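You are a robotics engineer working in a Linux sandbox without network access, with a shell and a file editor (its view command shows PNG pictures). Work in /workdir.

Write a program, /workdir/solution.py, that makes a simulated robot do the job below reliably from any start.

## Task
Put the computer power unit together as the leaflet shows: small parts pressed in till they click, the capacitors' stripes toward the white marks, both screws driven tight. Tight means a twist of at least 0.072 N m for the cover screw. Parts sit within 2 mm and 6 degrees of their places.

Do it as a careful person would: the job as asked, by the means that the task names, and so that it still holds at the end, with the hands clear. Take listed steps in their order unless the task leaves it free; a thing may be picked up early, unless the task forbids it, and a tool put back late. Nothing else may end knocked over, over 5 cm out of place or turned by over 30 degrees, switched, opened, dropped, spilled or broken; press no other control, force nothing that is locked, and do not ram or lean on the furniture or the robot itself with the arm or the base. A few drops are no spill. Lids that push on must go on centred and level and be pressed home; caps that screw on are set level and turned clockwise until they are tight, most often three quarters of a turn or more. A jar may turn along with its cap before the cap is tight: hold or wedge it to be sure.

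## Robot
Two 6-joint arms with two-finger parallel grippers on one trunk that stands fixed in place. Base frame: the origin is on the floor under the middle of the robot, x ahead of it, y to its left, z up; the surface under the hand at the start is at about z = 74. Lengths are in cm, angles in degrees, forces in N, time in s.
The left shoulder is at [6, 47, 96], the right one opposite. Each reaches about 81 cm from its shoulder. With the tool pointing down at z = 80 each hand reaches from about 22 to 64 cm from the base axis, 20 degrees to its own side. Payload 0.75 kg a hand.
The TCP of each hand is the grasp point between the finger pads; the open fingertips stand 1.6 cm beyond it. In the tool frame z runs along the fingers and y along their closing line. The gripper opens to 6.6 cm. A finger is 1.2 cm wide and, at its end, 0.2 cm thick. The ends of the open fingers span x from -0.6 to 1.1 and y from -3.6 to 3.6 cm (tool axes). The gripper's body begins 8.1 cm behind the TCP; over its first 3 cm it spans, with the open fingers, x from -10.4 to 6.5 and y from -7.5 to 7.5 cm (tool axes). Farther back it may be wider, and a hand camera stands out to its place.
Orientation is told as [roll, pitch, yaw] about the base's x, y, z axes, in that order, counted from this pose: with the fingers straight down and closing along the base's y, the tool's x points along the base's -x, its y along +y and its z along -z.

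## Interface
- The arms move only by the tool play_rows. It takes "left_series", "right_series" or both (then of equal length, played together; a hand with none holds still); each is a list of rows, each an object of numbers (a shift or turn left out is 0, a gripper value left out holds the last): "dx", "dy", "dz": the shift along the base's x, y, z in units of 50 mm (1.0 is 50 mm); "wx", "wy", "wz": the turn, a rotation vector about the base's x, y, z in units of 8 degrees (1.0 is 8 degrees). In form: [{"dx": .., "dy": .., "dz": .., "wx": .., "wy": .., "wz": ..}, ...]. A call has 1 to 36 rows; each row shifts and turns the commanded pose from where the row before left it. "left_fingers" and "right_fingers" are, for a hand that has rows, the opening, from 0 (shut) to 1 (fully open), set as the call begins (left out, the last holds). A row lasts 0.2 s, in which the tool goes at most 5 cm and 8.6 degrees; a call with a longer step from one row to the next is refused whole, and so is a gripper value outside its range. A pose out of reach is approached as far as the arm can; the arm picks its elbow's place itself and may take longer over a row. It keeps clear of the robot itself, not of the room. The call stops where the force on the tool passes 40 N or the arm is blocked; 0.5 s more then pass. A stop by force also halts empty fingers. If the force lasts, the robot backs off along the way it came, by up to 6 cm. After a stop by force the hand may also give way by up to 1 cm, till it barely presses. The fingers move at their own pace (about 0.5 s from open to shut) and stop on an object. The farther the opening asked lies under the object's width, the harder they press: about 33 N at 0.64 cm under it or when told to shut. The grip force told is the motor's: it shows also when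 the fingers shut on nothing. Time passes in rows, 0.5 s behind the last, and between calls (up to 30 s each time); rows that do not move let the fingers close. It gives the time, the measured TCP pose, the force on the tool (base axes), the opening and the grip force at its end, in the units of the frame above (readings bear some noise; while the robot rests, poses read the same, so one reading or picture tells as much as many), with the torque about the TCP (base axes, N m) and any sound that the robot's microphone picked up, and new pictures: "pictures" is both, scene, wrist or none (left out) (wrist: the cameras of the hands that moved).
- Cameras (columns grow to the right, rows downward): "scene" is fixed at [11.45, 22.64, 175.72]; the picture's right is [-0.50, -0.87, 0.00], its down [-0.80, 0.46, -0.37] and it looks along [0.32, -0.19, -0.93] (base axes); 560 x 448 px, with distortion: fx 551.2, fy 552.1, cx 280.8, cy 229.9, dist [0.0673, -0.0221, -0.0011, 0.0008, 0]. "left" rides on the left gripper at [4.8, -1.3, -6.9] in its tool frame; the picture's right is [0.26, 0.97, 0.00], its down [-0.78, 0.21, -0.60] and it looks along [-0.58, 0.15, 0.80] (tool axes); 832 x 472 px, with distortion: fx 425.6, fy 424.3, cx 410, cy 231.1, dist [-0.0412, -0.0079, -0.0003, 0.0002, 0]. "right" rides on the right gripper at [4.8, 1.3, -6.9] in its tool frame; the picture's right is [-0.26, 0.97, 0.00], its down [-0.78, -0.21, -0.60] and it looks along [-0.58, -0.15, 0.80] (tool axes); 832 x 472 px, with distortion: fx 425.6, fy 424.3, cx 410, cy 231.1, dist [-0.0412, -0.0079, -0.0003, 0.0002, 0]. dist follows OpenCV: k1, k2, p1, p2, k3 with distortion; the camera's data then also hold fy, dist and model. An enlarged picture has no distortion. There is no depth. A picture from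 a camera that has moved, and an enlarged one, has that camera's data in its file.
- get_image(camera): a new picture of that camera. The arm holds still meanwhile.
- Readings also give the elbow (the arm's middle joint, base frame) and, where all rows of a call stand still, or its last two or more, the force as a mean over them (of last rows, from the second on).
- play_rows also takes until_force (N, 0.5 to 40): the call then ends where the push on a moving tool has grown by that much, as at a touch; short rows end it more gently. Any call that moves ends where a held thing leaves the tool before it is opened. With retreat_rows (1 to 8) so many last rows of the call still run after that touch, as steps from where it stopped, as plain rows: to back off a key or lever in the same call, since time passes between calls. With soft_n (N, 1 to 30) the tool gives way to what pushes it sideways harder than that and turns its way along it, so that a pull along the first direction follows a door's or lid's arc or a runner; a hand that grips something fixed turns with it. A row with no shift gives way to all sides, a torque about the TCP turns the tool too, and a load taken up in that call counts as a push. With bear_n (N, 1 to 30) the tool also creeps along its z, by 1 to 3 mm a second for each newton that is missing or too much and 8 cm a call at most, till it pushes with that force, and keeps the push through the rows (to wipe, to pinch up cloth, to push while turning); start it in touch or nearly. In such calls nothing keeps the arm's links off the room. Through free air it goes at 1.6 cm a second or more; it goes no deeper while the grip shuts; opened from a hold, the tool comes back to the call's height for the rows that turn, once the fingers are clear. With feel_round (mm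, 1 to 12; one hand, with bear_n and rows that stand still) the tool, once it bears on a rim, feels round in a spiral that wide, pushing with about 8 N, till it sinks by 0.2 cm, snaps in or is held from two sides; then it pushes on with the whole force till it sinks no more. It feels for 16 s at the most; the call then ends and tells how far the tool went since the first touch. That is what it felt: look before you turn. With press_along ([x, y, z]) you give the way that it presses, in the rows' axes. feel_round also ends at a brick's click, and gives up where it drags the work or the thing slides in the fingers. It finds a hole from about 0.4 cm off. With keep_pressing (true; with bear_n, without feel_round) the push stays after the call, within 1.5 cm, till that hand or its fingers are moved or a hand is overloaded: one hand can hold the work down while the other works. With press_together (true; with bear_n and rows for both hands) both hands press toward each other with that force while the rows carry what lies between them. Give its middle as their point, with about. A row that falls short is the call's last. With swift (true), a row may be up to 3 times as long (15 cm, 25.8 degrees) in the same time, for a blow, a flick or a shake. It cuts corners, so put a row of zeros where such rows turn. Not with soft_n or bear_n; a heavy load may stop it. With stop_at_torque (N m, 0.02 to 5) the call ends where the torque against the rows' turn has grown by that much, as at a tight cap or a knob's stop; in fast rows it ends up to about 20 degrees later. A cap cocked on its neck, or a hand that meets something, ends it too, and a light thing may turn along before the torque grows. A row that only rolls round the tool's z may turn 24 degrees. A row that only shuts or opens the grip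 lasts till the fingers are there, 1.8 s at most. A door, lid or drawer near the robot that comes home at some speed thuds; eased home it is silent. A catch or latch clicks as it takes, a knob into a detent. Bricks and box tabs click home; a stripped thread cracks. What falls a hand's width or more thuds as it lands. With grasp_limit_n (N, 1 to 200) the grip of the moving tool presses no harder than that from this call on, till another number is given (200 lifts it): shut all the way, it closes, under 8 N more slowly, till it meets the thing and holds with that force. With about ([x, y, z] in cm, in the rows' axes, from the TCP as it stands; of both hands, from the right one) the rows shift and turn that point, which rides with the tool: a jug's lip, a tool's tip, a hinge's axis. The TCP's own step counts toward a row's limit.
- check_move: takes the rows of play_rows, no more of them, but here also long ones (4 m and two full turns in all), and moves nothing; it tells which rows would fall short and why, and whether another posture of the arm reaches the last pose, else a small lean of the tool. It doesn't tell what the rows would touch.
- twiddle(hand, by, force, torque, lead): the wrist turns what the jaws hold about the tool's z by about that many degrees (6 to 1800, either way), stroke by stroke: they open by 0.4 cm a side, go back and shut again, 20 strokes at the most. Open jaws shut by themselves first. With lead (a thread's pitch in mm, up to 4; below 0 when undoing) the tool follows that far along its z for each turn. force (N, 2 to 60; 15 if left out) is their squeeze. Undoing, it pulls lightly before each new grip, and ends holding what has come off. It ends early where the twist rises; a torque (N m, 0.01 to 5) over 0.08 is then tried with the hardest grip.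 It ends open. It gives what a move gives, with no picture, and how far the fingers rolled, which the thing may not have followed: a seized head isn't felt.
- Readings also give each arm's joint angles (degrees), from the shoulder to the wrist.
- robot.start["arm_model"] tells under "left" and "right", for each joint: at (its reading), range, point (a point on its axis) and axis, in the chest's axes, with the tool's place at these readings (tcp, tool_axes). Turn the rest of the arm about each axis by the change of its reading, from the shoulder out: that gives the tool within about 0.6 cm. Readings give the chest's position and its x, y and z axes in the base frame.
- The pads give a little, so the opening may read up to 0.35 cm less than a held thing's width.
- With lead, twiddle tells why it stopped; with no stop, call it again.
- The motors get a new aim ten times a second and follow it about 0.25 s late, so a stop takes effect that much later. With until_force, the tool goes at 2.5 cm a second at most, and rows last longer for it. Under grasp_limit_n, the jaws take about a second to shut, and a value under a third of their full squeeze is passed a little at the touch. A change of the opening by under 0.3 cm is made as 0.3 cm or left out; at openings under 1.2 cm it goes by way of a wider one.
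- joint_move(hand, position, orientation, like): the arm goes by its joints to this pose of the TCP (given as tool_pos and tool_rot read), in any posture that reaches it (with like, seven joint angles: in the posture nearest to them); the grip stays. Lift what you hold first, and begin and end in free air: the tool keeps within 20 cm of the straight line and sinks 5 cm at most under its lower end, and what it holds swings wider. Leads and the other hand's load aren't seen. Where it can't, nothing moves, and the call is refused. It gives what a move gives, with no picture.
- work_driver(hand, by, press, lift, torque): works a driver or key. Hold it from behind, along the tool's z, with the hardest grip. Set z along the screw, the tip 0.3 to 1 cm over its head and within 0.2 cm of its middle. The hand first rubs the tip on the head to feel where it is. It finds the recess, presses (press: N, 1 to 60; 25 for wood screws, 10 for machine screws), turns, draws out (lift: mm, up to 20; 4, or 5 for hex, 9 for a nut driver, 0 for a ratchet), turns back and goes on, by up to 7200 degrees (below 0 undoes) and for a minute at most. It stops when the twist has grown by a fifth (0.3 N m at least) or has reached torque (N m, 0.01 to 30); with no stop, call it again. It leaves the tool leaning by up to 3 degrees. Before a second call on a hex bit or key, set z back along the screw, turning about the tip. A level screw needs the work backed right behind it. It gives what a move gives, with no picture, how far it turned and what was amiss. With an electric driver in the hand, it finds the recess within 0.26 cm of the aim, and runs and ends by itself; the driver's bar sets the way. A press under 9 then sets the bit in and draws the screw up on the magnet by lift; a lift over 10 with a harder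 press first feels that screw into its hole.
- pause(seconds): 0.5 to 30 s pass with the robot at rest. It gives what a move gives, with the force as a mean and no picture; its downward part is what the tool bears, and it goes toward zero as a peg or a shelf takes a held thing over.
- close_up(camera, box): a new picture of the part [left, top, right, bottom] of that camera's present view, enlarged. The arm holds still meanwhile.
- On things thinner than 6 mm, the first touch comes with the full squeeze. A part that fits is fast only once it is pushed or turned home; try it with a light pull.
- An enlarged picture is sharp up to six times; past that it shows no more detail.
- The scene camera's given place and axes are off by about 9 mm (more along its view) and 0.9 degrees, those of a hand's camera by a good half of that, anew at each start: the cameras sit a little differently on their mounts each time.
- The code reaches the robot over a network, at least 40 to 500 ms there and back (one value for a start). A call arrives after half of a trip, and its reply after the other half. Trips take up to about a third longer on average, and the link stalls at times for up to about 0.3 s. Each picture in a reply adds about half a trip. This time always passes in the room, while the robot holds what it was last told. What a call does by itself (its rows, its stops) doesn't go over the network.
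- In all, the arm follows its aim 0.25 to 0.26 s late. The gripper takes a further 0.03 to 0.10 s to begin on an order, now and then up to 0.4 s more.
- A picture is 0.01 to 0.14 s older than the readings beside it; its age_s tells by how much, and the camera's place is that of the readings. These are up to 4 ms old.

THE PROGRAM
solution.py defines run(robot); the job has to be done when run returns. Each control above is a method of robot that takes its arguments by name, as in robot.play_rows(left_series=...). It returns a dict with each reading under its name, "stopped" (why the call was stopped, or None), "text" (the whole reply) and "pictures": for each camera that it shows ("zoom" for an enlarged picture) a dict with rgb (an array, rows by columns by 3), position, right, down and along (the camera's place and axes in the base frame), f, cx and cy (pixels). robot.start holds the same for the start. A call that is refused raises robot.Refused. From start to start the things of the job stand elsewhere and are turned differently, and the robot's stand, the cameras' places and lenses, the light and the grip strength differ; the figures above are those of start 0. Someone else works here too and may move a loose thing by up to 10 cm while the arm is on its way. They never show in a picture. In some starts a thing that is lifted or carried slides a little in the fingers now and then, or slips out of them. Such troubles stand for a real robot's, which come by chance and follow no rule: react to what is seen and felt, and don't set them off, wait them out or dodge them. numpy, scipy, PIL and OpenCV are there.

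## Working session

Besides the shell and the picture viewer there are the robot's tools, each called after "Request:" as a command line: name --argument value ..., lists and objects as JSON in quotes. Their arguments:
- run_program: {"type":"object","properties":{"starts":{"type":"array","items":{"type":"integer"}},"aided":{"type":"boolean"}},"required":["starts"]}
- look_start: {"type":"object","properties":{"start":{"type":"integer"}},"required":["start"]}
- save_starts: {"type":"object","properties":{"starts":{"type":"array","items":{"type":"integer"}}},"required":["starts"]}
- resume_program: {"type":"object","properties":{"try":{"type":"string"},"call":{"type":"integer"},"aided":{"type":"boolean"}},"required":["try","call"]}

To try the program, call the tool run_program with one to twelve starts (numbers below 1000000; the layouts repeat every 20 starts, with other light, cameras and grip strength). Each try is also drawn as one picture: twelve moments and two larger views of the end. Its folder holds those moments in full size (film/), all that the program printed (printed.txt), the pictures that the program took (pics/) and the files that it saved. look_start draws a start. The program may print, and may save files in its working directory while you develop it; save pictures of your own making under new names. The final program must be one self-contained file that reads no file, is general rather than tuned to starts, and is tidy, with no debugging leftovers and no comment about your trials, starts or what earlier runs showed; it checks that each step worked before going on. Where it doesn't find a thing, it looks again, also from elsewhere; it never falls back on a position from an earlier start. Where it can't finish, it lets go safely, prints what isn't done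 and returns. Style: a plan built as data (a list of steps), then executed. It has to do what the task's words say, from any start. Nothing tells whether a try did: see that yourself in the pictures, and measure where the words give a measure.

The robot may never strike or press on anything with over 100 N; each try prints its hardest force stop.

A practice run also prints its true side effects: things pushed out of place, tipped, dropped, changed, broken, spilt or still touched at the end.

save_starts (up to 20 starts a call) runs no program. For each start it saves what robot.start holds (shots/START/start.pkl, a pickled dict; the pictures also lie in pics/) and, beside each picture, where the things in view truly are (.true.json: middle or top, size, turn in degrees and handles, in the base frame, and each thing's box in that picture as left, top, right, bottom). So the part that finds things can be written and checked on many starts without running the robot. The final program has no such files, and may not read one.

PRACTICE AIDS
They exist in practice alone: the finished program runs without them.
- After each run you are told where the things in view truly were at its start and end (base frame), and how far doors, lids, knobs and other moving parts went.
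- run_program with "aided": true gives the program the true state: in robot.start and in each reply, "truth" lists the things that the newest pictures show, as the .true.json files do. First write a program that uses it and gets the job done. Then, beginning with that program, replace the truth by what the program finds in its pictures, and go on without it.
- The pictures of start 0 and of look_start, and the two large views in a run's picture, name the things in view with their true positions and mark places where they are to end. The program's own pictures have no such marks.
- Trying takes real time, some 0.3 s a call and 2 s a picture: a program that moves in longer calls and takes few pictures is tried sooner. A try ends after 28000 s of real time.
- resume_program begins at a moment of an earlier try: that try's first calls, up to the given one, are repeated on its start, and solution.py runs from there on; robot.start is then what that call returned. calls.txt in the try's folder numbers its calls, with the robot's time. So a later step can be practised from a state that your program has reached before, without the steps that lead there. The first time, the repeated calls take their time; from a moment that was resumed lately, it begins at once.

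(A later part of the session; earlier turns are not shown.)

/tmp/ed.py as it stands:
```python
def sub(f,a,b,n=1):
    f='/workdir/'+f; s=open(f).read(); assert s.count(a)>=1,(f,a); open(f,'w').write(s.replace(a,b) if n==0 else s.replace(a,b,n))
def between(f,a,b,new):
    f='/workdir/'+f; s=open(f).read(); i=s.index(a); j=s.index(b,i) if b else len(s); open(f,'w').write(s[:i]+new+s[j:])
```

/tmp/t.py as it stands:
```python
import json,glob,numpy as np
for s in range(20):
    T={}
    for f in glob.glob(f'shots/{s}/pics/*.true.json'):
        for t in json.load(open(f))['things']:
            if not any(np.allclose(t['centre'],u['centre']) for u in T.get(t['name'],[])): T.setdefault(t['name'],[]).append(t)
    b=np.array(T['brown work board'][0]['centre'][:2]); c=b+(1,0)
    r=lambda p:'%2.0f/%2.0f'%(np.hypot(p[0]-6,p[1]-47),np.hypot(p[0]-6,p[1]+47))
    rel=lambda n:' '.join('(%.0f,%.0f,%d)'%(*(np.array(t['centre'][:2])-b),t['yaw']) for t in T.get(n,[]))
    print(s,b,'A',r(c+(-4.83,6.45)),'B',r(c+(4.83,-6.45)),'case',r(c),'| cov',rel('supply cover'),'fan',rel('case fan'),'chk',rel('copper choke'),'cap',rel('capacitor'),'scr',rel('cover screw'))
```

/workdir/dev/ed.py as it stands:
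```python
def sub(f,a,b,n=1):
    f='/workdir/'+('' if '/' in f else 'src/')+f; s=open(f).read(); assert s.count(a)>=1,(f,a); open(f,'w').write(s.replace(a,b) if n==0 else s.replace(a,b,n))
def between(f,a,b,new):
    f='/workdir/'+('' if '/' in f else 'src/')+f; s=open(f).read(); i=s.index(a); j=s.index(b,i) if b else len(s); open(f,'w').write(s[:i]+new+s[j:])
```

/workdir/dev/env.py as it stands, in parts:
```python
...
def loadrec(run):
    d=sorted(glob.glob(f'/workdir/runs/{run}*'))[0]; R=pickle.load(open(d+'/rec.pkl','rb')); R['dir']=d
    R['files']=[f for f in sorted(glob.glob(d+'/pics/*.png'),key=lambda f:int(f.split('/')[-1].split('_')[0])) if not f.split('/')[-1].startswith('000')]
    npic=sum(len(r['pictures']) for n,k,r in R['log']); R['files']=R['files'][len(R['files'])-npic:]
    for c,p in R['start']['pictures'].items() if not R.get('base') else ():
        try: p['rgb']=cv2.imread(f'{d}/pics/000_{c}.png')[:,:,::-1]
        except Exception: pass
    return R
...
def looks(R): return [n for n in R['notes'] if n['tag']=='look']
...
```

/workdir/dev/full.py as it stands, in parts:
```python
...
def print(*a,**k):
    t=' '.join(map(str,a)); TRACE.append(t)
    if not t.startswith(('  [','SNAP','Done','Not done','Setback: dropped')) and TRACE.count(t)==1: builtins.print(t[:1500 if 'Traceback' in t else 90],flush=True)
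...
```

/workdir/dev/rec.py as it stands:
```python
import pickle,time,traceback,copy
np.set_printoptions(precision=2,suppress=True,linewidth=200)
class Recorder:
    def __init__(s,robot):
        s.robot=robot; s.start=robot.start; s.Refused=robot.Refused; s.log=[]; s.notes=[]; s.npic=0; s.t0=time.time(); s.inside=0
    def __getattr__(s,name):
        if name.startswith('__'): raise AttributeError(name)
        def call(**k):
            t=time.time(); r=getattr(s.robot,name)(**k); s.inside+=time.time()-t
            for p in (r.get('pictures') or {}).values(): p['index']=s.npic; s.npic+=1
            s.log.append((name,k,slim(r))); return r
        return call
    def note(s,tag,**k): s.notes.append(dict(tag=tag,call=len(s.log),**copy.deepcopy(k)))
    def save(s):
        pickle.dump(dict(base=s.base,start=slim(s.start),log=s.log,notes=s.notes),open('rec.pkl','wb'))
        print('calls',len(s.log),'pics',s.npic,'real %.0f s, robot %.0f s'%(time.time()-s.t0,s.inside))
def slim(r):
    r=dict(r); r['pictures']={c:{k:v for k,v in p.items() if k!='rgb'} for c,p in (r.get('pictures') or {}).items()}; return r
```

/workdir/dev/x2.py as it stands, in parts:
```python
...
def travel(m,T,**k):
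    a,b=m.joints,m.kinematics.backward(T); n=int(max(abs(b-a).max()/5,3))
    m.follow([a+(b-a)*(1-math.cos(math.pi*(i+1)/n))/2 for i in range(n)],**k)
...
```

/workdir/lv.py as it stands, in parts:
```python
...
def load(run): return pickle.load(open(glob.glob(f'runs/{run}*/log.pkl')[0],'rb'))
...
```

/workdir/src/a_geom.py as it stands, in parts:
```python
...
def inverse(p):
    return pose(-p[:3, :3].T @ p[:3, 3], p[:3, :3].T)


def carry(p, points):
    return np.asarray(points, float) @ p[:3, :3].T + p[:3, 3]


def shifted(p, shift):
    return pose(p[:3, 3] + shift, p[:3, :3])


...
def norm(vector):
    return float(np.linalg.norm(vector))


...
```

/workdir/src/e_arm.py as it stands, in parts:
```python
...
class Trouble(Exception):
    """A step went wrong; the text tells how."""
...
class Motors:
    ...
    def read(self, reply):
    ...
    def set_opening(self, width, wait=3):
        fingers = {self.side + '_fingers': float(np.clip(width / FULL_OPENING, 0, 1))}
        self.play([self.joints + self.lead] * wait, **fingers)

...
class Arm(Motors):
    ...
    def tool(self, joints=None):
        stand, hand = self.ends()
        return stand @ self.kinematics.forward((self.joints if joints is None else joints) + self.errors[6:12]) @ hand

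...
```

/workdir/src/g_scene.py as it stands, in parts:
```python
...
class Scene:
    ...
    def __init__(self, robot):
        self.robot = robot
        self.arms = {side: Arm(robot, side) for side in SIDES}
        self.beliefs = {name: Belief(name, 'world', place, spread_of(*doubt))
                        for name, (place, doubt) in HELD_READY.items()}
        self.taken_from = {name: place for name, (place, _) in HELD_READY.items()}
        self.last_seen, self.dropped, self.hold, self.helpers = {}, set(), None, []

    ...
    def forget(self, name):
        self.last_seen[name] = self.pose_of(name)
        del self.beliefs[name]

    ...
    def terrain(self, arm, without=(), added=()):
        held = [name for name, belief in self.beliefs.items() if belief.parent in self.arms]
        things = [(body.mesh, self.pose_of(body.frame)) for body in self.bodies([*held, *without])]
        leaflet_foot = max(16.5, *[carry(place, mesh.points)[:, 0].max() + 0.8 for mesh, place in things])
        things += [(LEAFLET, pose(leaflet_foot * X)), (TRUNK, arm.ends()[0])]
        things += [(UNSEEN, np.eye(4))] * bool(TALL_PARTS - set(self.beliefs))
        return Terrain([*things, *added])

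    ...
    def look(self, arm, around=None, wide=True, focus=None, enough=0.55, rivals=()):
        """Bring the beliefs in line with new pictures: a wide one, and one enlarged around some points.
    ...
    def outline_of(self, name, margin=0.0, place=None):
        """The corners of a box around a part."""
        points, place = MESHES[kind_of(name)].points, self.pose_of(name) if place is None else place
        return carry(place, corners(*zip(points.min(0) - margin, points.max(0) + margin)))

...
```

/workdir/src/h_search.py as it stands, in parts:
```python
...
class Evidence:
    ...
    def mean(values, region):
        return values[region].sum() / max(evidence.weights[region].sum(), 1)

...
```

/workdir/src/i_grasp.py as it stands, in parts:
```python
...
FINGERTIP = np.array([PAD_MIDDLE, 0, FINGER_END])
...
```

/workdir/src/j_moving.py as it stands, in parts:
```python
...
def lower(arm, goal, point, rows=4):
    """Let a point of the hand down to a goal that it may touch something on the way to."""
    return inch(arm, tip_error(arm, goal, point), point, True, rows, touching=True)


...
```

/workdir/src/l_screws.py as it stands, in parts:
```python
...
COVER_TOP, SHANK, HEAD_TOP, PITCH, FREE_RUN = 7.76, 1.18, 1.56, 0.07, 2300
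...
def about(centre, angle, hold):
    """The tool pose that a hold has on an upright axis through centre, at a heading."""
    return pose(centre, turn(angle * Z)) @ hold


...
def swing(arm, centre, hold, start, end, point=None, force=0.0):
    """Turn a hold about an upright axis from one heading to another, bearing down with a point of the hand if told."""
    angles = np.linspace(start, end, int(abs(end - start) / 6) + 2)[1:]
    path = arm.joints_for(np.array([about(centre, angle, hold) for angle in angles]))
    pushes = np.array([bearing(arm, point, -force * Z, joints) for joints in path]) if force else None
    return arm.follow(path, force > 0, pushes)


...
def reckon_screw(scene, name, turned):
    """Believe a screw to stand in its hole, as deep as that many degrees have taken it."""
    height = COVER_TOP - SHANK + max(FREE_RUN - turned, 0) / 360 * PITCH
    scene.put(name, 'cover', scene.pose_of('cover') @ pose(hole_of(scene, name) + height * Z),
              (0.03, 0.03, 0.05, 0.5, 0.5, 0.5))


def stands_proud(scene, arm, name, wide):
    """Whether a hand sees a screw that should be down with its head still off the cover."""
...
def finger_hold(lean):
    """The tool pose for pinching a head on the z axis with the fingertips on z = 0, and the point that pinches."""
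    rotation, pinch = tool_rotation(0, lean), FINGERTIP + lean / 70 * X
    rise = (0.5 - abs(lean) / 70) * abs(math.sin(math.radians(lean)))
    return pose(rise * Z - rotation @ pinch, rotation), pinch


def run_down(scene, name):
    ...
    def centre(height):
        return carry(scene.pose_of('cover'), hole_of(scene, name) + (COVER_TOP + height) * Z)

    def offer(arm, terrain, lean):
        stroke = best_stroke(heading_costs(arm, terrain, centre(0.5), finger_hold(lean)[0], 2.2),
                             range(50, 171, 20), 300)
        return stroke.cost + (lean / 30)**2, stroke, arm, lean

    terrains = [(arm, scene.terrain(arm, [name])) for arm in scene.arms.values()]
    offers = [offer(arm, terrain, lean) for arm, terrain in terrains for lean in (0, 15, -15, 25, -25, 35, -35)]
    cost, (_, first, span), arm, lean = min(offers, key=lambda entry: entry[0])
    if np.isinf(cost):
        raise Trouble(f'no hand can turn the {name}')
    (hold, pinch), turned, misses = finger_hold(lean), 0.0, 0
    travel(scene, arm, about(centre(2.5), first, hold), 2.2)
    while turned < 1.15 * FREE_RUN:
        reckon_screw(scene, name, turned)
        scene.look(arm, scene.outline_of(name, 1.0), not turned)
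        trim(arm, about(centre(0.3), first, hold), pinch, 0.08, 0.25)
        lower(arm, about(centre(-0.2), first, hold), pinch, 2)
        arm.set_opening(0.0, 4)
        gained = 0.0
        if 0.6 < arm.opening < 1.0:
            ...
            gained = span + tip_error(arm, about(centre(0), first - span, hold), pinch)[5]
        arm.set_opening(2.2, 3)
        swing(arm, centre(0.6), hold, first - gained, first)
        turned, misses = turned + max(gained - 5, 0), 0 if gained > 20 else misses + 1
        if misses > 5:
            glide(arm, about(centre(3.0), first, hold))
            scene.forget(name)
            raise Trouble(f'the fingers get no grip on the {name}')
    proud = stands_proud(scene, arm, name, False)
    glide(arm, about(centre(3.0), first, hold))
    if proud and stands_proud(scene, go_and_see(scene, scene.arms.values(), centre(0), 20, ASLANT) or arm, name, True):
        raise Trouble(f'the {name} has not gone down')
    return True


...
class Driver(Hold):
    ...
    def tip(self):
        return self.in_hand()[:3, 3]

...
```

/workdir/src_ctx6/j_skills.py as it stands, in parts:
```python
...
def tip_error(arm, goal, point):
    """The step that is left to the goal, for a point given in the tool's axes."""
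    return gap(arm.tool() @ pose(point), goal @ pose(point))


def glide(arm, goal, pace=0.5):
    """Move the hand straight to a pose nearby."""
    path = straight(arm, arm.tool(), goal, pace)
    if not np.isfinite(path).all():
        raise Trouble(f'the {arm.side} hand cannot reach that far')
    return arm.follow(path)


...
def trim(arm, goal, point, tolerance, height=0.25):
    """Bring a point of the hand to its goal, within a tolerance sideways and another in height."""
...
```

```bash
cd /workdir; export OMP_NUM_THREADS=1 OPENBLAS_NUM_THREADS=1; grep -B34 -A22 'Setback.*stopped short' runs/065_start131/trace.txt | cut -c1-190; cat > /tmp/g.py <<'E'
import pickle,numpy as np
R=pickle.load(open('/workdir/runs/065_start131/rec.pkl','rb'))
for i in range(978,999):
    n,k,r=R['log'][i]
    if n!='play_rows': print(i+1,n); continue
    rows=k.get('left_series',[]); tot=np.sum([[x[c] for c in ('dx','dy','dz','wx','wy','wz')] for x in rows],0)*np.repeat([5,8],3)
    print(i+1,len(rows),np.round(tot,2),r['left_tool_pos'],r['left_tool_rot'],'q',r['left_joint angles'],'F',r['left_force'],r['left_gripper_width'],r['stopped'])
E
python3 /tmp/g.py
```

```text
  [907 t1693] look lw reg 0.66/643 pic 227
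  [907 t1693] HELPER 1 way [0.31 0.85 0.42] dist 28 y [ 0.51 -0.86 -0.01] cpu 1
  [909 t1693] look rz+ reg 0.74/870 screw 2 0.82/30 (4.57 -6.75 10.43|-1 -3 120) ray [-0.08  0.13 -0.99] pic 229
  [911 t1698] trim left [-0.08 -0.03 -0.1  -0.09  0.29  0.6 ]
  [913 t1698] look rz+ reg 0.78/881 screw 2 0.84/27 (4.91 -6.60 9.09|1 1 120) ray [-0.11  0.1  -0.99] pic 231
  [916 t1703] trim left [ 0.04 -0.01  0.02  0.89 -1.42 -0.04]
  [922 t1711] touch left [-0.02 -0.01 -0.09  1.15 -1.95  0.05] F [ -7.6 -12.    0. ]
  [924 t1711] look rz+ reg 0.79/749 screw 2 0.78/13 (4.85 -6.54 7.82|1 2 120) ray [-0.13  0.09 -0.99] pic 233
  [930 t1718] look rwz+ reg 0.80/1268 screw 2 0.79/58 (4.83 -6.46 7.73|0 1 120) pic 236
  [930 t1718] sits_right True (4.84 -6.40 6.99|0 0 120)
  [934 t1741] travel left (5.97 -6.41 13.09|147 -103 1) q [ 48  51  42   1  88 158] cpu 0.3
  [934 t1741] turned 0
  [936 t1741] look lwz reg 0.79/1546 pic 238
  [943 t1754] trim left [ 0.03 -0.07  0.12 -0.52  0.23 -0.3 ]
  [944 t1755] lower left [-0.09  0.08 -0.22 -0.28  0.36  0.8 ] F [0.1 1.5 7.1]
  [948 t1772] turned 165
  [949 t1772] look lz reg 0.81/583 pic 239
  [952 t1777] trim left [ 0.   -0.03  0.24  0.14  0.83 -0.19]
  [953 t1779] lower left [-0.05 -0.01 -0.23  0.26  0.69  0.81] F [ 6.3 -6.4 12.7]
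  [957 t1796] turned 330
  [958 t1796] look lz reg 0.82/624 pic 240
  [968 t1810] trim left [-0.1  -0.    0.01 -0.44  0.37 -0.15]
  [969 t1812] lower left [-0.02  0.08 -0.33 -0.27  0.13  0.55] F [-1.8  1.6  1.6]
  [973 t1829] turned 495
  [974 t1829] look lz reg 0.82/712 pic 241
  [976 t1832] trim left [ 0.06 -0.03  0.13  0.41 -0.41  0.25]
  [977 t1834] lower left [-0.07  0.08 -0.24  0.69  0.01  0.37] F [-4.2  5.6  2.3]
  [981 t1851] turned 660
  [982 t1851] look lz reg 0.83/683 pic 242
  [983 t1853] trim left [ 0.05  0.02 -0.16  1.2   0.08 -0.11]
  [984 t1855] lower left [-0.    0.01 -0.27  1.1   0.05  0.29] F [-3.6  4.   4.6]
  [988 t1872] turned 825
  [989 t1872] look lz reg 0.84/671 pic 243
  [996 t1888] PLAY left False: stops so far: 1 | stopped in row 7 (left hand): the arm was blocked (hand on something outside); the commanded pose is now the measured one
Setback: the left hand was stopped short of its goal.
  [1000 t1894] travel left (4.46 -6.86 26.35|134 -106 43) q [ 50  23  71  -1  60 154] cpu 0.1
  [1001 t1894] look lw reg 0.80/672 pic 244
  [1002 t1894] look lz reg 0.78/761 screw 2 0.77/23 (4.76 -6.42 7.61|-0 -0 -0) pic 245
  [1004 t1899] travel left (5.85 -6.20 12.63|-147 103 -0) q [ 48  51  43   1  88 157] cpu 0.1
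  [1004 t1899] turned 0
  [1006 t1899] look lwz reg 0.79/1437 pic 247
  [1010 t1907] trim left [ 0.02 -0.    0.24  0.03 -0.3   0.19]
  [1011 t1908] lower left [-0.1   0.07 -0.21  0.17 -0.05 -0.21] F [ 0.9 -0.6  6.1]
  [1015 t1925] turned 165
  [1016 t1925] look lz reg 0.82/696 pic 248
  [1018 t1928] trim left [ 0.01 -0.01 -0.03  0.   -0.3   0.08]
  [1019 t1930] lower left [-0.07 -0.   -0.2  -0.16 -0.15  0.3 ] F [-1.6  2.9  4.3]
  [1023 t1947] turned 330
  [1024 t1947] look lz reg 0.82/706 pic 249
  [1026 t1950] trim left [ 0.01 -0.    0.21  1.04  0.8   0.36]
  [1027 t1952] lower left [ 0.02  0.07 -0.27  0.89  0.64  0.24] F [-10.3  11.7   4.6]
  [1031 t1968] turned 495
  [1032 t1968] look lz reg 0.82/726 pic 250
  [1037 t1976] trim left [-0.03  0.05  0.12 -0.11  0.07 -0.35]
  [1038 t1977] lower left [ 0.   -0.01 -0.24 -0.5  -0.13  0.85] F [-7.3  9.   0.1]
  [1042 t1994] turned 661
  [1043 t1994] look lz reg 0.83/773 pic 251
979 30 [   0.48   -0.48    1.17   -6.31    0.23 -169.99] [43.79, 4.66, 85.37] [-2.1, 3.4, -60.0] q [47.8, 55.9, 0.0, 39.1, 1.3, 88.8, -12.3] F [10.4, -12.4, 0.1] 0.78 None
980 3 [0. 0. 0. 0. 0. 0.] [43.81, 4.63, 85.38] [-2.0, 3.3, -60.1] q [47.8, 55.8, 0.0, 39.2, 1.2, 88.7, -12.3] F [8.8, -10.7, 2.4] 2.18 None
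981 30 [-2.4000e-01  6.1000e-01  8.4000e-01  1.7000e-01  3.0600e+00  1.7023e+02] [43.84, 5.51, 85.92] [1.6, -0.8, 109.9] q [47.2, 50.5, 0.0, 48.3, 1.2, 82.5, 156.9] F [6.5, -5.8, -2.6] 2.18 None
982 close_up
983 5 [-0.37 -0.11 -1.59  0.35  1.7   0.26] [43.58, 5.23, 85.75] [2.4, -0.4, 110.3] q [47.2, 50.7, 0.0, 48.3, 2.1, 82.3, 157.2] F [-6.2, 8.1, 1.1] 2.18 None
984 5 [ 0.08  0.04 -0.66  0.35 -0.02 -0.42] [43.63, 5.24, 85.36] [2.4, -0.5, 109.9] q [47.3, 51.1, 0.0, 48.3, 2.0, 81.9, 156.8] F [-3.6, 4.0, 4.6] 2.16 None
985 4 [0. 0. 0. 0. 0. 0.] [43.58, 5.13, 85.37] [2.3, -0.5, 109.8] q [47.4, 51.1, 0.0, 48.2, 2.0, 82.0, 156.8] F [-4.3, 6.1, 4.5] 0.78 None
986 30 [   0.28   -0.22   -0.39   -4.97    2.36 -169.7 ] [43.83, 4.6, 85.37] [-2.0, 3.1, -59.7] q [47.8, 55.7, 0.0, 39.4, 1.3, 88.4, -12.0] F [5.1, -6.5, 10.2] 0.78 None
987 3 [0. 0. 0. 0. 0. 0.] [43.82, 4.63, 85.54] [-1.9, 3.3, -59.8] q [47.8, 55.8, 0.0, 38.9, 1.2, 89.0, -12.0] F [-10.0, 11.9, -0.7] 2.18 None
988 30 [-1.7000e-01  5.1000e-01  1.2300e+00  2.4100e+00 -8.0000e-02  1.7024e+02] [44.25, 6.54, 85.35] [1.8, -2.2, 110.5] q [46.3, 50.9, 0.0, 48.7, 0.8, 83.1, 156.7] F [10.2, -6.2, 5.9] 2.21 None
989 close_up
990 7 [-0.72 -1.36 -0.76 -0.16  0.72 -0.4 ] [44.25, 6.21, 85.47] [1.8, -2.8, 111.4] q [46.6, 52.3, 0.0, 45.8, 0.7, 85.2, 157.9] F [-1.1, 7.8, 13.3] 2.21 None
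991 5 [-0.59 -1.06  1.18 -1.95 -0.92 -1.63] [44.24, 5.91, 85.54] [1.6, -1.9, 111.3] q [46.8, 51.8, 0.0, 46.6, 0.8, 83.9, 157.9] F [-1.1, 11.2, 6.3] 2.21 None
992 5 [-0.64 -0.7  -0.98  0.2   0.86 -1.23] [41.74, 2.4, 85.21] [2.8, 0.6, 107.5] q [50.3, 53.2, 0.0, 44.6, 2.8, 82.7, 157.3] F [-8.6, 9.8, 0.0] 2.18 None
993 13 [ 2.23  3.09  1.39  1.81 -0.66  3.3 ] [42.03, 3.18, 85.48] [2.6, 0.0, 107.7] q [49.7, 52.1, 0.0, 46.1, 2.4, 82.7, 157.1] F [1.9, -10.1, -6.9] 2.18 None
994 10 [ 1.61  2.06  0.09  1.72 -0.04  2.4 ] [42.07, 3.55, 86.11] [2.4, -0.3, 108.0] q [49.6, 51.4, 0.0, 46.3, 2.1, 83.5, 157.3] F [8.1, -25.9, -2.3] 2.1 None
995 9 [ 1.59  1.67 -1.56  2.    0.59  2.08] [42.26, 3.49, 86.1] [2.6, -0.9, 108.2] q [49.5, 52.6, 0.0, 43.9, 2.1, 85.2, 157.5] F [-11.1, -10.9, 3.1] 2.04 None
996 9 [ 1.36  1.76  0.53  0.21 -0.93  1.87] [42.13, 3.52, 86.35] [2.3, -0.7, 108.2] q [49.6, 51.9, 0.0, 44.8, 1.9, 84.8, 157.6] F [-10.5, 13.6, -0.1] 2.18 stopped in row 7 (left hand): the arm was blocked (hand on something outside); the commanded pose is now the measured one
997 5 [ 0.07 -0.09  1.78 -0.65 -0.55 -0.04] [42.11, 3.51, 86.9] [2.5, -1.0, 108.1] q [49.6, 52.0, 0.0, 43.6, 1.9, 86.2, 157.6] F [-2.8, 1.2, -4.0] 2.18 None
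998 check_move
999 5 [ 0.07 -0.14  2.8  -3.86 -4.13 -1.19] [42.54, 3.16, 89.93] [0.0, 4.3, 107.2] q [49.6, 46.3, 0.0, 48.6, 1.7, 81.1, 156.5] F [13.4, -17.1, 0.6] 6.58 None
```

```bash
cd /workdir; export OMP_NUM_THREADS=1 OPENBLAS_NUM_THREADS=1; cat > /tmp/g.py <<'E'
import pickle,numpy as np,glob
allv=[]
for d in sorted(glob.glob('/workdir/runs/06[15]_start*')+glob.glob('/workdir/runs/056_start*'),key=lambda d:int(d.split('start')[1])%20):
    try: R=pickle.load(open(d+'/rec.pkl','rb'))
    except Exception as e: print(d,e); continue
    sn={n['name']:n['call'] for n in R['notes'] if n['tag']=='snap'}; L=R['log']; out=[]
    for a,b in (('s10','s11'),('s11','s12')):
        if a not in sn or b not in sn: continue
        v=[]
        for i in range(sn[a]+2,sn[b]-3):
            n,k,r=L[i]
            if n!='close_up' or L[i-1][0]!='play_rows' or L[i-2][0]!='play_rows': continue
            s=k['camera']; k2=L[i-2][1]
            if abs(k2.get(s+'_fingers',0)*6.6-2.2)>0.01: continue
            j=next((j for j in range(i+1,min(i+16,len(L))) if L[j][1].get(s+'_fingers',1)==0),None)
            if j is None: continue
            e=np.subtract(L[i-1][2][s+'_tool_pos'],L[j][2][s+'_tool_pos']); v.append((np.hypot(*e[:2]),e[2],j-i-1,len(L[i-1][1][s+'_series']),s=='left'))
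        if v:
            v=np.array(v); allv.append(v); out.append('%s n%2d rows%2d lat %.2f/%.2f z %.2f/%.2f calls %.1f/%d'%('RL'[int(v[0,4])],len(v),v[0,3],np.median(v[:,0]),v[:,0].max(),np.median(v[:,1]),v[:,1].min(),v[:,2].mean(),v[:,2].max()))
    print(d[-12:],int(d.split('start')[1])%20,' | '.join(out))
v=np.vstack(allv); print(len(v),'lat>0.5',(v[:,0]>0.5).mean(),'lat>0.7',(v[:,0]>0.7).mean(),'z<0.3',(v[:,1]<0.3).mean())
E
python3 /tmp/g.py
```

```text
061_start120 0 L n16 rows30 lat 0.18/0.47 z 0.55/0.40 calls 2.7/6 | R n25 rows20 lat 0.19/0.44 z 0.76/0.13 calls 4.8/11
065_start140 0 
061_start121 1 L n16 rows30 lat 0.14/0.34 z 0.52/0.39 calls 2.1/4 | L n16 rows30 lat 0.12/0.27 z 0.62/0.27 calls 3.1/7
061_start122 2 R n16 rows30 lat 0.25/0.58 z 0.84/0.20 calls 3.9/9 | L n16 rows30 lat 0.11/0.25 z 0.49/0.22 calls 2.6/5
061_start123 3 
061_start124 4 L n16 rows30 lat 0.09/0.29 z 0.54/0.29 calls 3.0/10 | R n25 rows20 lat 0.19/0.66 z 0.94/0.24 calls 4.6/11
061_start125 5 L n16 rows30 lat 0.12/0.28 z 0.73/0.52 calls 3.3/6 | R n31 rows17 lat 0.14/0.37 z 0.77/0.38 calls 3.4/9
056_start105 5 L n16 rows30 lat 0.29/0.84 z 0.83/0.32 calls 4.1/8 | R n31 rows16 lat 0.16/0.59 z 0.90/0.15 calls 4.5/10
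061_start126 6 R n16 rows30 lat 0.19/0.46 z 0.75/0.31 calls 3.6/11 | L n16 rows30 lat 0.13/0.39 z 0.49/0.13 calls 2.9/5
056_start106 6 L n16 rows30 lat 0.17/0.28 z 0.54/0.42 calls 3.2/7 | R n16 rows30 lat 0.19/0.36 z 0.58/0.26 calls 4.1/9
061_start127 7 L n16 rows30 lat 0.10/0.17 z 0.51/0.29 calls 2.9/8 | R n16 rows30 lat 0.15/0.43 z 0.77/0.46 calls 4.4/11
056_start107 7 R n16 rows30 lat 0.18/0.30 z 0.77/0.30 calls 4.2/11 | L n16 rows30 lat 0.12/0.39 z 0.53/0.26 calls 3.2/6
061_start128 8 L n16 rows30 lat 0.20/0.52 z 0.91/0.62 calls 4.9/9 | R n25 rows20 lat 0.17/0.43 z 0.85/0.09 calls 5.2/11
056_start108 8 
065_start129 9 
056_start109 9 L n16 rows30 lat 0.13/0.25 z 0.49/0.26 calls 3.5/6 | R n25 rows20 lat 0.19/0.55 z 0.94/0.33 calls 4.5/11
065_start130 10 L n16 rows30 lat 0.15/0.47 z 0.68/0.44 calls 3.6/11 | R n26 rows20 lat 0.18/0.56 z 0.78/0.35 calls 4.7/10
056_start110 10 R n25 rows20 lat 0.24/0.42 z 0.99/0.26 calls 4.9/10 | L n16 rows30 lat 0.10/0.35 z 0.51/0.35 calls 2.4/6
065_start131 11 L n16 rows30 lat 0.15/0.35 z 0.44/0.34 calls 3.2/6 | L n20 rows30 lat 0.22/0.50 z 0.14/-0.11 calls 3.9/11
056_start111 11 L n16 rows30 lat 0.15/0.26 z 0.53/0.38 calls 2.8/7 | L n16 rows30 lat 0.33/1.34 z 0.01/-0.05 calls 4.6/11
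065_start132 12 R n25 rows20 lat 0.18/0.27 z 0.81/0.27 calls 5.1/11 | L n16 rows30 lat 0.10/0.24 z 0.55/0.24 calls 3.1/7
056_start112 12 R n25 rows20 lat 0.17/0.34 z 0.97/0.37 calls 4.5/9 | L n16 rows30 lat 0.30/0.69 z 0.75/0.19 calls 4.2/11
065_start133 13 L n16 rows30 lat 0.15/0.35 z 0.63/0.43 calls 4.4/11 | R n74 rows30 lat 0.17/0.49 z 0.68/0.37 calls 3.8/11
056_start113 13 R n16 rows30 lat 0.24/0.57 z 0.80/0.20 calls 4.6/9 | L n16 rows30 lat 0.10/0.31 z 0.57/0.47 calls 3.2/7
065_start134 14 R n16 rows30 lat 0.24/1.23 z 0.70/0.08 calls 4.2/11 | L n16 rows30 lat 0.24/0.57 z 0.62/0.41 calls 2.6/5
056_start114 14 R n16 rows30 lat 0.15/0.33 z 0.78/0.40 calls 5.6/10 | L n16 rows30 lat 0.12/0.25 z 0.44/0.39 calls 2.4/5
065_start135 15 L n16 rows30 lat 0.14/0.41 z 0.52/0.35 calls 2.5/5 | R n21 rows23 lat 0.17/0.36 z 0.74/0.30 calls 5.2/11
061_start115 15 
065_start136 16 R n18 rows26 lat 0.15/0.32 z 0.51/0.23 calls 4.0/11 | L n16 rows30 lat 0.13/0.36 z 0.55/0.37 calls 3.1/8
056_start116 16 R n18 rows27 lat 0.24/0.46 z 0.57/0.31 calls 4.6/9 | L n16 rows30 lat 0.11/0.66 z 0.60/0.36 calls 2.9/8
065_start137 17 R n25 rows20 lat 0.22/0.63 z 0.99/0.46 calls 5.8/11 | L n16 rows30 lat 0.25/0.59 z 0.79/0.51 calls 3.0/5
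056_start117 17 R n25 rows20 lat 0.17/0.46 z 0.66/0.13 calls 3.8/7
065_start138 18 L n16 rows30 lat 0.14/0.47 z 0.48/0.33 calls 4.0/9 | R n31 rows20 lat 0.19/0.70 z 0.90/-0.16 calls 3.4/9
061_start118 18 R n25 rows20 lat 0.17/0.43 z 0.88/0.36 calls 4.3/11 | L n16 rows30 lat 0.17/0.34 z 0.43/0.13 calls 3.9/11
061_start119 19 R n18 rows27 lat 0.20/0.45 z 0.92/0.44 calls 3.9/10 | L n16 rows30 lat 0.12/0.29 z 0.67/0.30 calls 3.0/4
065_start139 19 L n16 rows30 lat 0.22/0.33 z 0.67/0.50 calls 3.8/6 | R n16 rows30 lat 0.10/0.41 z 0.86/0.36 calls 4.6/11
1194 lat>0.5 0.01675041876046901 lat>0.7 0.005025125628140704 z<0.3 0.05108877721943048
```

```bash
cd /workdir; cat > /tmp/ed3.py <<'E'
exec(open('/workdir/dev/ed.py').read())
s=open('/workdir/src/l_screws.py').read()
a=s.index("    (hold, pinch), turned, misses = finger_hold(lean), 0.0, 0\n"); b=s.index("    proud = stands_proud(scene, arm, name, False)\n")
new='''    (hold, pinch), turns, misses, rise = finger_hold(lean), scene.turns, 0, 0.6
    before = turns.setdefault(name, 0.0)
    travel(scene, arm, about(centre(2.5), first, hold), 2.2)
    while turns[name] < 1.15 * FREE_RUN:
        reckon_screw(scene, name, turns[name])
        scene.look(arm, scene.outline_of(name, 1.0), turns[name] == before)
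        trim(arm, about(centre(0.3), first, hold), pinch, 0.08, 0.25)
        lower(arm, about(centre(-0.2), first, hold), pinch, 2)
        arm.set_opening(0.0, 4)
        gained = 0.0
        if 0.6 < arm.opening < 1.0:
            swing(arm, centre(-0.05), hold, first, first - span, pinch, 2.0)
            gained = span + tip_error(arm, about(centre(0), first - span, hold), pinch)[5]
        rise = swing_back(rise, gained)
        turns[name], misses = turns[name] + max(gained - 5, 0), 0 if gained > 20 else misses + 1
        if misses > 5:
            glide(arm, about(centre(3.0), first, hold))
            scene.forget(name)
            del turns[name]
            raise Trouble(f'the fingers get no grip on the {name}')
    del turns[name]
'''
s=s[:a]+new+s[b:]
old='''    terrains = [(arm, scene.terrain(arm, [name])) for arm in scene.arms.values()]
'''
s=s.replace(old,'''    def swing_back(rise, angle):
        """Turn the open fingers back, aiming so high over the cover; returns how high to aim the next time."""
        arm.set_opening(2.2, 3)
        swing(arm, centre(rise), hold, first - angle, first)
        stray = tip_error(arm, about(centre(0.5), first, hold), pinch)
        if norm(stray[:2]) > 0.6:
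            glide(arm, shifted(arm.tool(), 1.0 * Z))
            glide(arm, about(centre(1.5), first, hold))
        return np.clip(rise + 0.7 * stray[2], 0.6, 1.4)

'''+old)
open('/workdir/src/l_screws.py','w').write(s)
sub('g_scene.py',"""self.last_seen, self.dropped, self.hold, self.helpers = {}, set(), None, []""","""self.last_seen, self.dropped, self.turns, self.hold, self.helpers = {}, set(), {}, None, []""")
E
python3 /tmp/ed3.py; diff src_067/l_screws.py src/l_screws.py; for f in $(grep -l 'stopped on its way' runs/0[56]*/trace.txt); do echo "== $f"; grep -B3 -A3 'Setback.*stopped on its way' $f | cut -c1-230; done | tail -64
```

```text
82a83,92
>     def swing_back(rise, angle):
>         """Turn the open fingers back, aiming so high over the cover; returns how high to aim the next time."""
>         arm.set_opening(2.2, 3)
>         swing(arm, centre(rise), hold, first - angle, first)
>         stray = tip_error(arm, about(centre(0.5), first, hold), pinch)
>         if norm(stray[:2]) > 0.6:
>             glide(arm, shifted(arm.tool(), 1.0 * Z))
>             glide(arm, about(centre(1.5), first, hold))
>         return np.clip(rise + 0.7 * stray[2], 0.6, 1.4)
> 
88c98,99
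<     (hold, pinch), turned, misses = finger_hold(lean), 0.0, 0
---
>     (hold, pinch), turns, misses, rise = finger_hold(lean), scene.turns, 0, 0.6
>     before = turns.setdefault(name, 0.0)
90,92c101,103
<     while turned < 1.15 * FREE_RUN:
<         reckon_screw(scene, name, turned)
<         scene.look(arm, scene.outline_of(name, 1.0), not turned)
---
>     while turns[name] < 1.15 * FREE_RUN:
>         reckon_screw(scene, name, turns[name])
>         scene.look(arm, scene.outline_of(name, 1.0), turns[name] == before)
100,102c111,112
<         arm.set_opening(2.2, 3)
<         swing(arm, centre(0.6), hold, first - gained, first)
<         turned, misses = turned + max(gained - 5, 0), 0 if gained > 20 else misses + 1
---
>         rise = swing_back(rise, gained)
>         turns[name], misses = turns[name] + max(gained - 5, 0), 0 if gained > 20 else misses + 1
105a116
>             del turns[name]
106a118
>     del turns[name]
== runs/053_start87/trace.txt
  [1298 t2776] look lwz reg 0.79/1556 driver 0.28/140 (-2.65 5.23 9.94|-9 5 156) ray [ 0.13 -0.87 -0.48] pic 295
Setback: the driver has turned in the fingers.
  [1302 t2792] PLAY right False: stopped in row 22 (right hand): the held thing left the tool; the commanded pose is now the measured one
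Setback: the right hand was stopped on its way.
  [1305 t2800] travel right (-18.24 -31.58 28.16|-54 154 -14) q [ 68 -33 127 -20  82  32] cpu 0.0
  [1307 t2800] look rwz reg 0.87/490 driver 0.03/309 (-9.58 -31.17 0.07|1 2 1) pic 297
  [1308 t2807] travel right (-8.52 -31.18 20.00|44 121 -23) q [ 68  -1 130 -52  79 131] cpu 0.1
== runs/056_start105/trace.txt
  [80 t164] look lz reg 0.77/383 board 0.73/786 (4.66 17.33 3.79|1 1 -1) ray [-0.12  0.18 -0.98] pic 35
  [80 t164] picked board opening 2.97 True slide [ 0.02  0.    0.09  0.54 -0.39 -0.3 ]
  [81 t168] PLAY left False: stopped in row 4 (left hand): the held thing left the tool; the commanded pose is now the measured one
Setback: the left hand was stopped on its way.
  [82 t170] FORGET board
  [84 t173] travel left (2.35 13.32 29.38|111 -124 39) q [ 32  23  65  15  69 115] cpu 0.0
  [86 t173] look lwz reg 0.75/1474 pic 37
== runs/056_start108/trace.txt
  [1050 t1611] look rz reg 0.90/436 screw 1 0.71/85 (-6.46 8.08 0.46|50 -78 -42) pic 319
  [1053 t1615] FETCH screw 1 left (-7.67 8.33 1.87|168 -13 32) w0.9 span 1.1
  [1057 t1633] PLAY left False: stops so far: 1, the hardest at 47 N | stopped in row 9 (left hand): the force on the tool passed its limit at 47 N (the readings are from after the stop); the commanded pose is now the measured one
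Setback: the left hand was stopped on its way.
  [1059 t1636] travel left (-7.96 7.35 18.24|-161 53 -41) q [  59   23   87  -31   55 -148] cpu 0.0
  [1060 t1636] look lw reg 0.81/708 pic 320
  [1061 t1636] look lz reg 0.84/726 screw 1 0.78/80 (-6.45 8.05 0.44|49 -79 -43) pic 321
== runs/061_start124/trace.txt
  [390 t743] look lz reg 0.80/360 capacitor 1 0.90/128 (12.32 -5.20 3.94|-66 -71 -66) ray [ 0.13 -0.09 -0.99] pic 107
  [390 t743] picked capacitor 1 opening 2.05 True slide [-0.16  0.04  0.14 -8.96  0.03  0.03]
  [393 t751] PLAY left False: stopped in row 5 (left hand): the held thing left the tool; the commanded pose is now the measured one
Setback: the left hand was stopped on its way.
  [394 t752] FORGET capacitor 1
  [396 t755] travel left (12.48 0.20 11.95|134 -106 42) q [ 40  46  59   3  47 138] cpu 0.1
  [398 t755] look lwz reg 0.81/1598 pic 109
== runs/061_start125/trace.txt
  [838 t1480] look rz reg 0.86/383 screw 1 0.69/48 (-12.06 9.83 0.19|64 -49 -61) pic 219
  [841 t1497] PLAN screw 1 left lean 45>31 w0.9 final True to (-3.88 6.48 7.99|0 -0 30) cpu 15
  [844 t1516] PLAY left False: left hand out of reach, approached as far as the arm can: row 11 (row 11: the arm would meet the robot's body; short by 0.7 cm and 0.0 degrees) | stops so far: 2, the hardest at 51 N
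Setback: the left hand was stopped on its way.
  [846 t1519] travel left (-14.39 11.11 18.64|-159 -56 -33) q [ 64  23  84 -26  79 -69] cpu 0.1
  [847 t1519] look lw reg 0.83/405 pic 220
  [848 t1519] look lz reg 0.89/497 screw 1 0.76/43 (-12.10 9.85 0.18|64 -49 -61) pic 221
== runs/065_start129/trace.txt
  [82 t155] look lz reg 0.78/350 board 0.72/775 (4.24 17.43 3.43|1 1 -1) ray [-0.15  0.16 -0.98] pic 35
  [82 t155] picked board opening 2.96 True slide [ 0.01  0.01 -0.02  0.76 -0.11  0.29]
  [83 t158] PLAY left False: stopped in row 5 (left hand): the held thing left the tool; the commanded pose is now the measured one
Setback: the left hand was stopped on its way.
  [84 t160] FORGET board
  [86 t163] travel left (2.15 11.52 28.44|111 -124 39) q [ 34  26  62  13  71 112] cpu 0.1
  [88 t163] look lwz reg 0.76/1387 pic 37
== runs/065_start135/trace.txt
  [356 t572] examined capacitor 1 (10.23 -0.90 1.08|-89 -55 -88)
  [359 t577] FETCH capacitor 1 left (10.64 1.28 2.51|-105 127 -24) w2.2 span 2.7
  [360 t582] PLAY left False: left hand out of reach, approached as far as the arm can: row 23 (row 23: joint 2 at its end (1 is at the shoulder); short by 0.4 cm and 6.0 degrees)
Setback: the left hand was stopped on its way.
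  [362 t589] travel left (8.30 0.65 20.28|110 -125 39) q [ 42  45  45  13  65 122] cpu 0.1
  [363 t589] look lw reg 0.82/1152 pic 93
  [364 t589] look lz reg 0.81/1517 capacitor 1 0.91/268 (9.23 -0.75 0.98|-88 -55 -89) pic 94
== runs/065_start140/trace.txt
  [599 t1182] look lz reg 0.73/508 capacitor 2 0.86/146 (-12.92 -8.31 3.74|120 -17 123) ray [ 0.45  0.06 -0.89] pic 172
  [599 t1182] picked capacitor 2 opening 2.04 True slide [ 0.03  0.01  0.07 -0.48 -1.17 -0.12]
  [600 t1186] PLAY left False: stopped in row 6 (left hand): the held thing left the tool; the commanded pose is now the measured one
Setback: the left hand was stopped on its way.
  [601 t1188] FORGET capacitor 2
  [603 t1192] travel left (-10.38 -6.87 12.04|31 -154 26) q [53 39 71 29 65 65] cpu 0.1
  [605 t1192] look lwz reg 0.79/1439 pic 174
```

```bash
cd /workdir; export OMP_NUM_THREADS=1 OPENBLAS_NUM_THREADS=1; cat > /tmp/g.py <<'E'
exec(open('/workdir/dev/t.py').read())
# believed height of the fingertips over the cover at the look after each back-swing
for run in ('065_start131','056_start111','065_start130','065_start139'):
    R=loadrec(run); sn={n['name']:n['call'] for n in R['notes'] if n['tag']=='snap'}
    for a,b in (('s10','s11'),('s11','s12')):
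        out=[]
        for n in looks(R):
            i=n['call']-1
            if not sn[a]<i<sn[b] or R['log'][i-1][0]!='play_rows' or abs(R['log'][i-2][1].get(n['side']+'_fingers',0)*6.6-2.2)>0.01: continue
            T=inverse(n['before']['cover'])@n['before'][n['side']]; tip=carry(T,FINGERTIP); lean=np.degrees(np.arccos(-T[2,2]))
            out.append('%.2f'%(tip[2]-COVER_TOP))
        print(run,b,n['side'],'lean %.0f'%lean,' '.join(out))
E
python3 /tmp/g.py
```

```text
065_start131 s11 left lean 1 0.41 0.57 0.55 0.43 0.44 0.49 0.52 0.54 0.53 0.58 0.46 0.44 0.55 0.51 0.50 0.51 0.52
065_start131 s12 left lean 0 0.03 0.00 0.09 0.60 0.01 0.26 0.03 0.18 0.54 0.07 0.18 0.57 0.25 0.18 0.17 0.82 0.56 0.63 0.28 0.35 0.12 0.24
056_start111 s11 left lean 0 0.45 0.62 0.50 0.58 0.54 0.60 0.62 0.60 0.53 0.57 0.46 0.59 0.61 0.61 0.43 0.50 0.50
056_start111 s12 left lean 1 0.00 0.00 0.48 -0.01 0.05 0.61 0.08 0.50 0.66 0.01 0.05 0.06 0.05 0.19 0.02 0.04 0.04
065_start130 s11 left lean 0 0.69 0.59 0.48 0.51 0.69 0.59 0.76 0.66 0.98 0.79 0.68 0.79 0.61 0.67 0.57 0.80 0.71
065_start130 s12 left lean 25 0.87 1.30 1.60 1.66 0.69 0.85 0.76 0.85 0.71 1.28 1.04 1.68 0.95 0.82 1.11 1.61 1.15 0.67 1.02 1.28 1.42 1.24 0.45 0.83 0.49 0.69 0.86
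065_start139 s11 left lean 0 0.50 0.70 0.90 0.89 0.75 0.60 0.97 0.74 0.72 0.69 0.55 0.66 0.76 0.61 0.84 0.72 0.80
065_start139 s12 left lean 15 0.79 0.50 0.82 1.07 1.24 1.01 0.99 0.51 0.61 0.86 1.10 1.12 0.99 1.54 0.81 1.25 0.56[ WARN:0@0.745] global loadsave.cpp:275 findDecoder imread_('/workdir/runs/065_start131/pics/000_scene.png'): can't open/read file: check file path/integrity
[ WARN:0@0.745] global loadsave.cpp:275 findDecoder imread_('/workdir/runs/065_start131/pics/000_right.png'): can't open/read file: check file path/integrity
[ WARN:0@0.745] global loadsave.cpp:275 findDecoder imread_('/workdir/runs/065_start131/pics/000_left.png'): can't open/read file: check file path/integrity
[ WARN:0@0.800] global loadsave.cpp:275 findDecoder imread_('/workdir/runs/056_start111/pics/000_scene.png'): can't open/read file: check file path/integrity
[ WARN:0@0.800] global loadsave.cpp:275 findDecoder imread_('/workdir/runs/056_start111/pics/000_right.png'): can't open/read file: check file path/integrity
[ WARN:0@0.800] global loadsave.cpp:275 findDecoder imread_('/workdir/runs/056_start111/pics/000_left.png'): can't open/read file: check file path/integrity
[ WARN:0@0.852] global loadsave.cpp:275 findDecoder imread_('/workdir/runs/065_start130/pics/000_scene.png'): can't open/read file: check file path/integrity
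[ WARN:0@0.852] global loadsave.cpp:275 findDecoder imread_('/workdir/runs/065_start130/pics/000_right.png'): can't open/read file: check file path/integrity
[ WARN:0@0.852] global loadsave.cpp:275 findDecoder imread_('/workdir/runs/065_start130/pics/000_left.png'): can't open/read file: check file path/integrity
[ WARN:0@0.906] global loadsave.cpp:275 findDecoder imread_('/workdir/runs/065_start139/pics/000_scene.png'): can't open/read file: check file path/integrity
[ WARN:0@0.906] global loadsave.cpp:275 findDecoder imread_('/workdir/runs/065_start139/pics/000_right.png'): can't open/read file: check file path/integrity
[ WARN:0@0.906] global loadsave.cpp:275 findDecoder imread_('/workdir/runs/065_start139/pics/000_left.png'): can't open/read file: check file path/integrity
```

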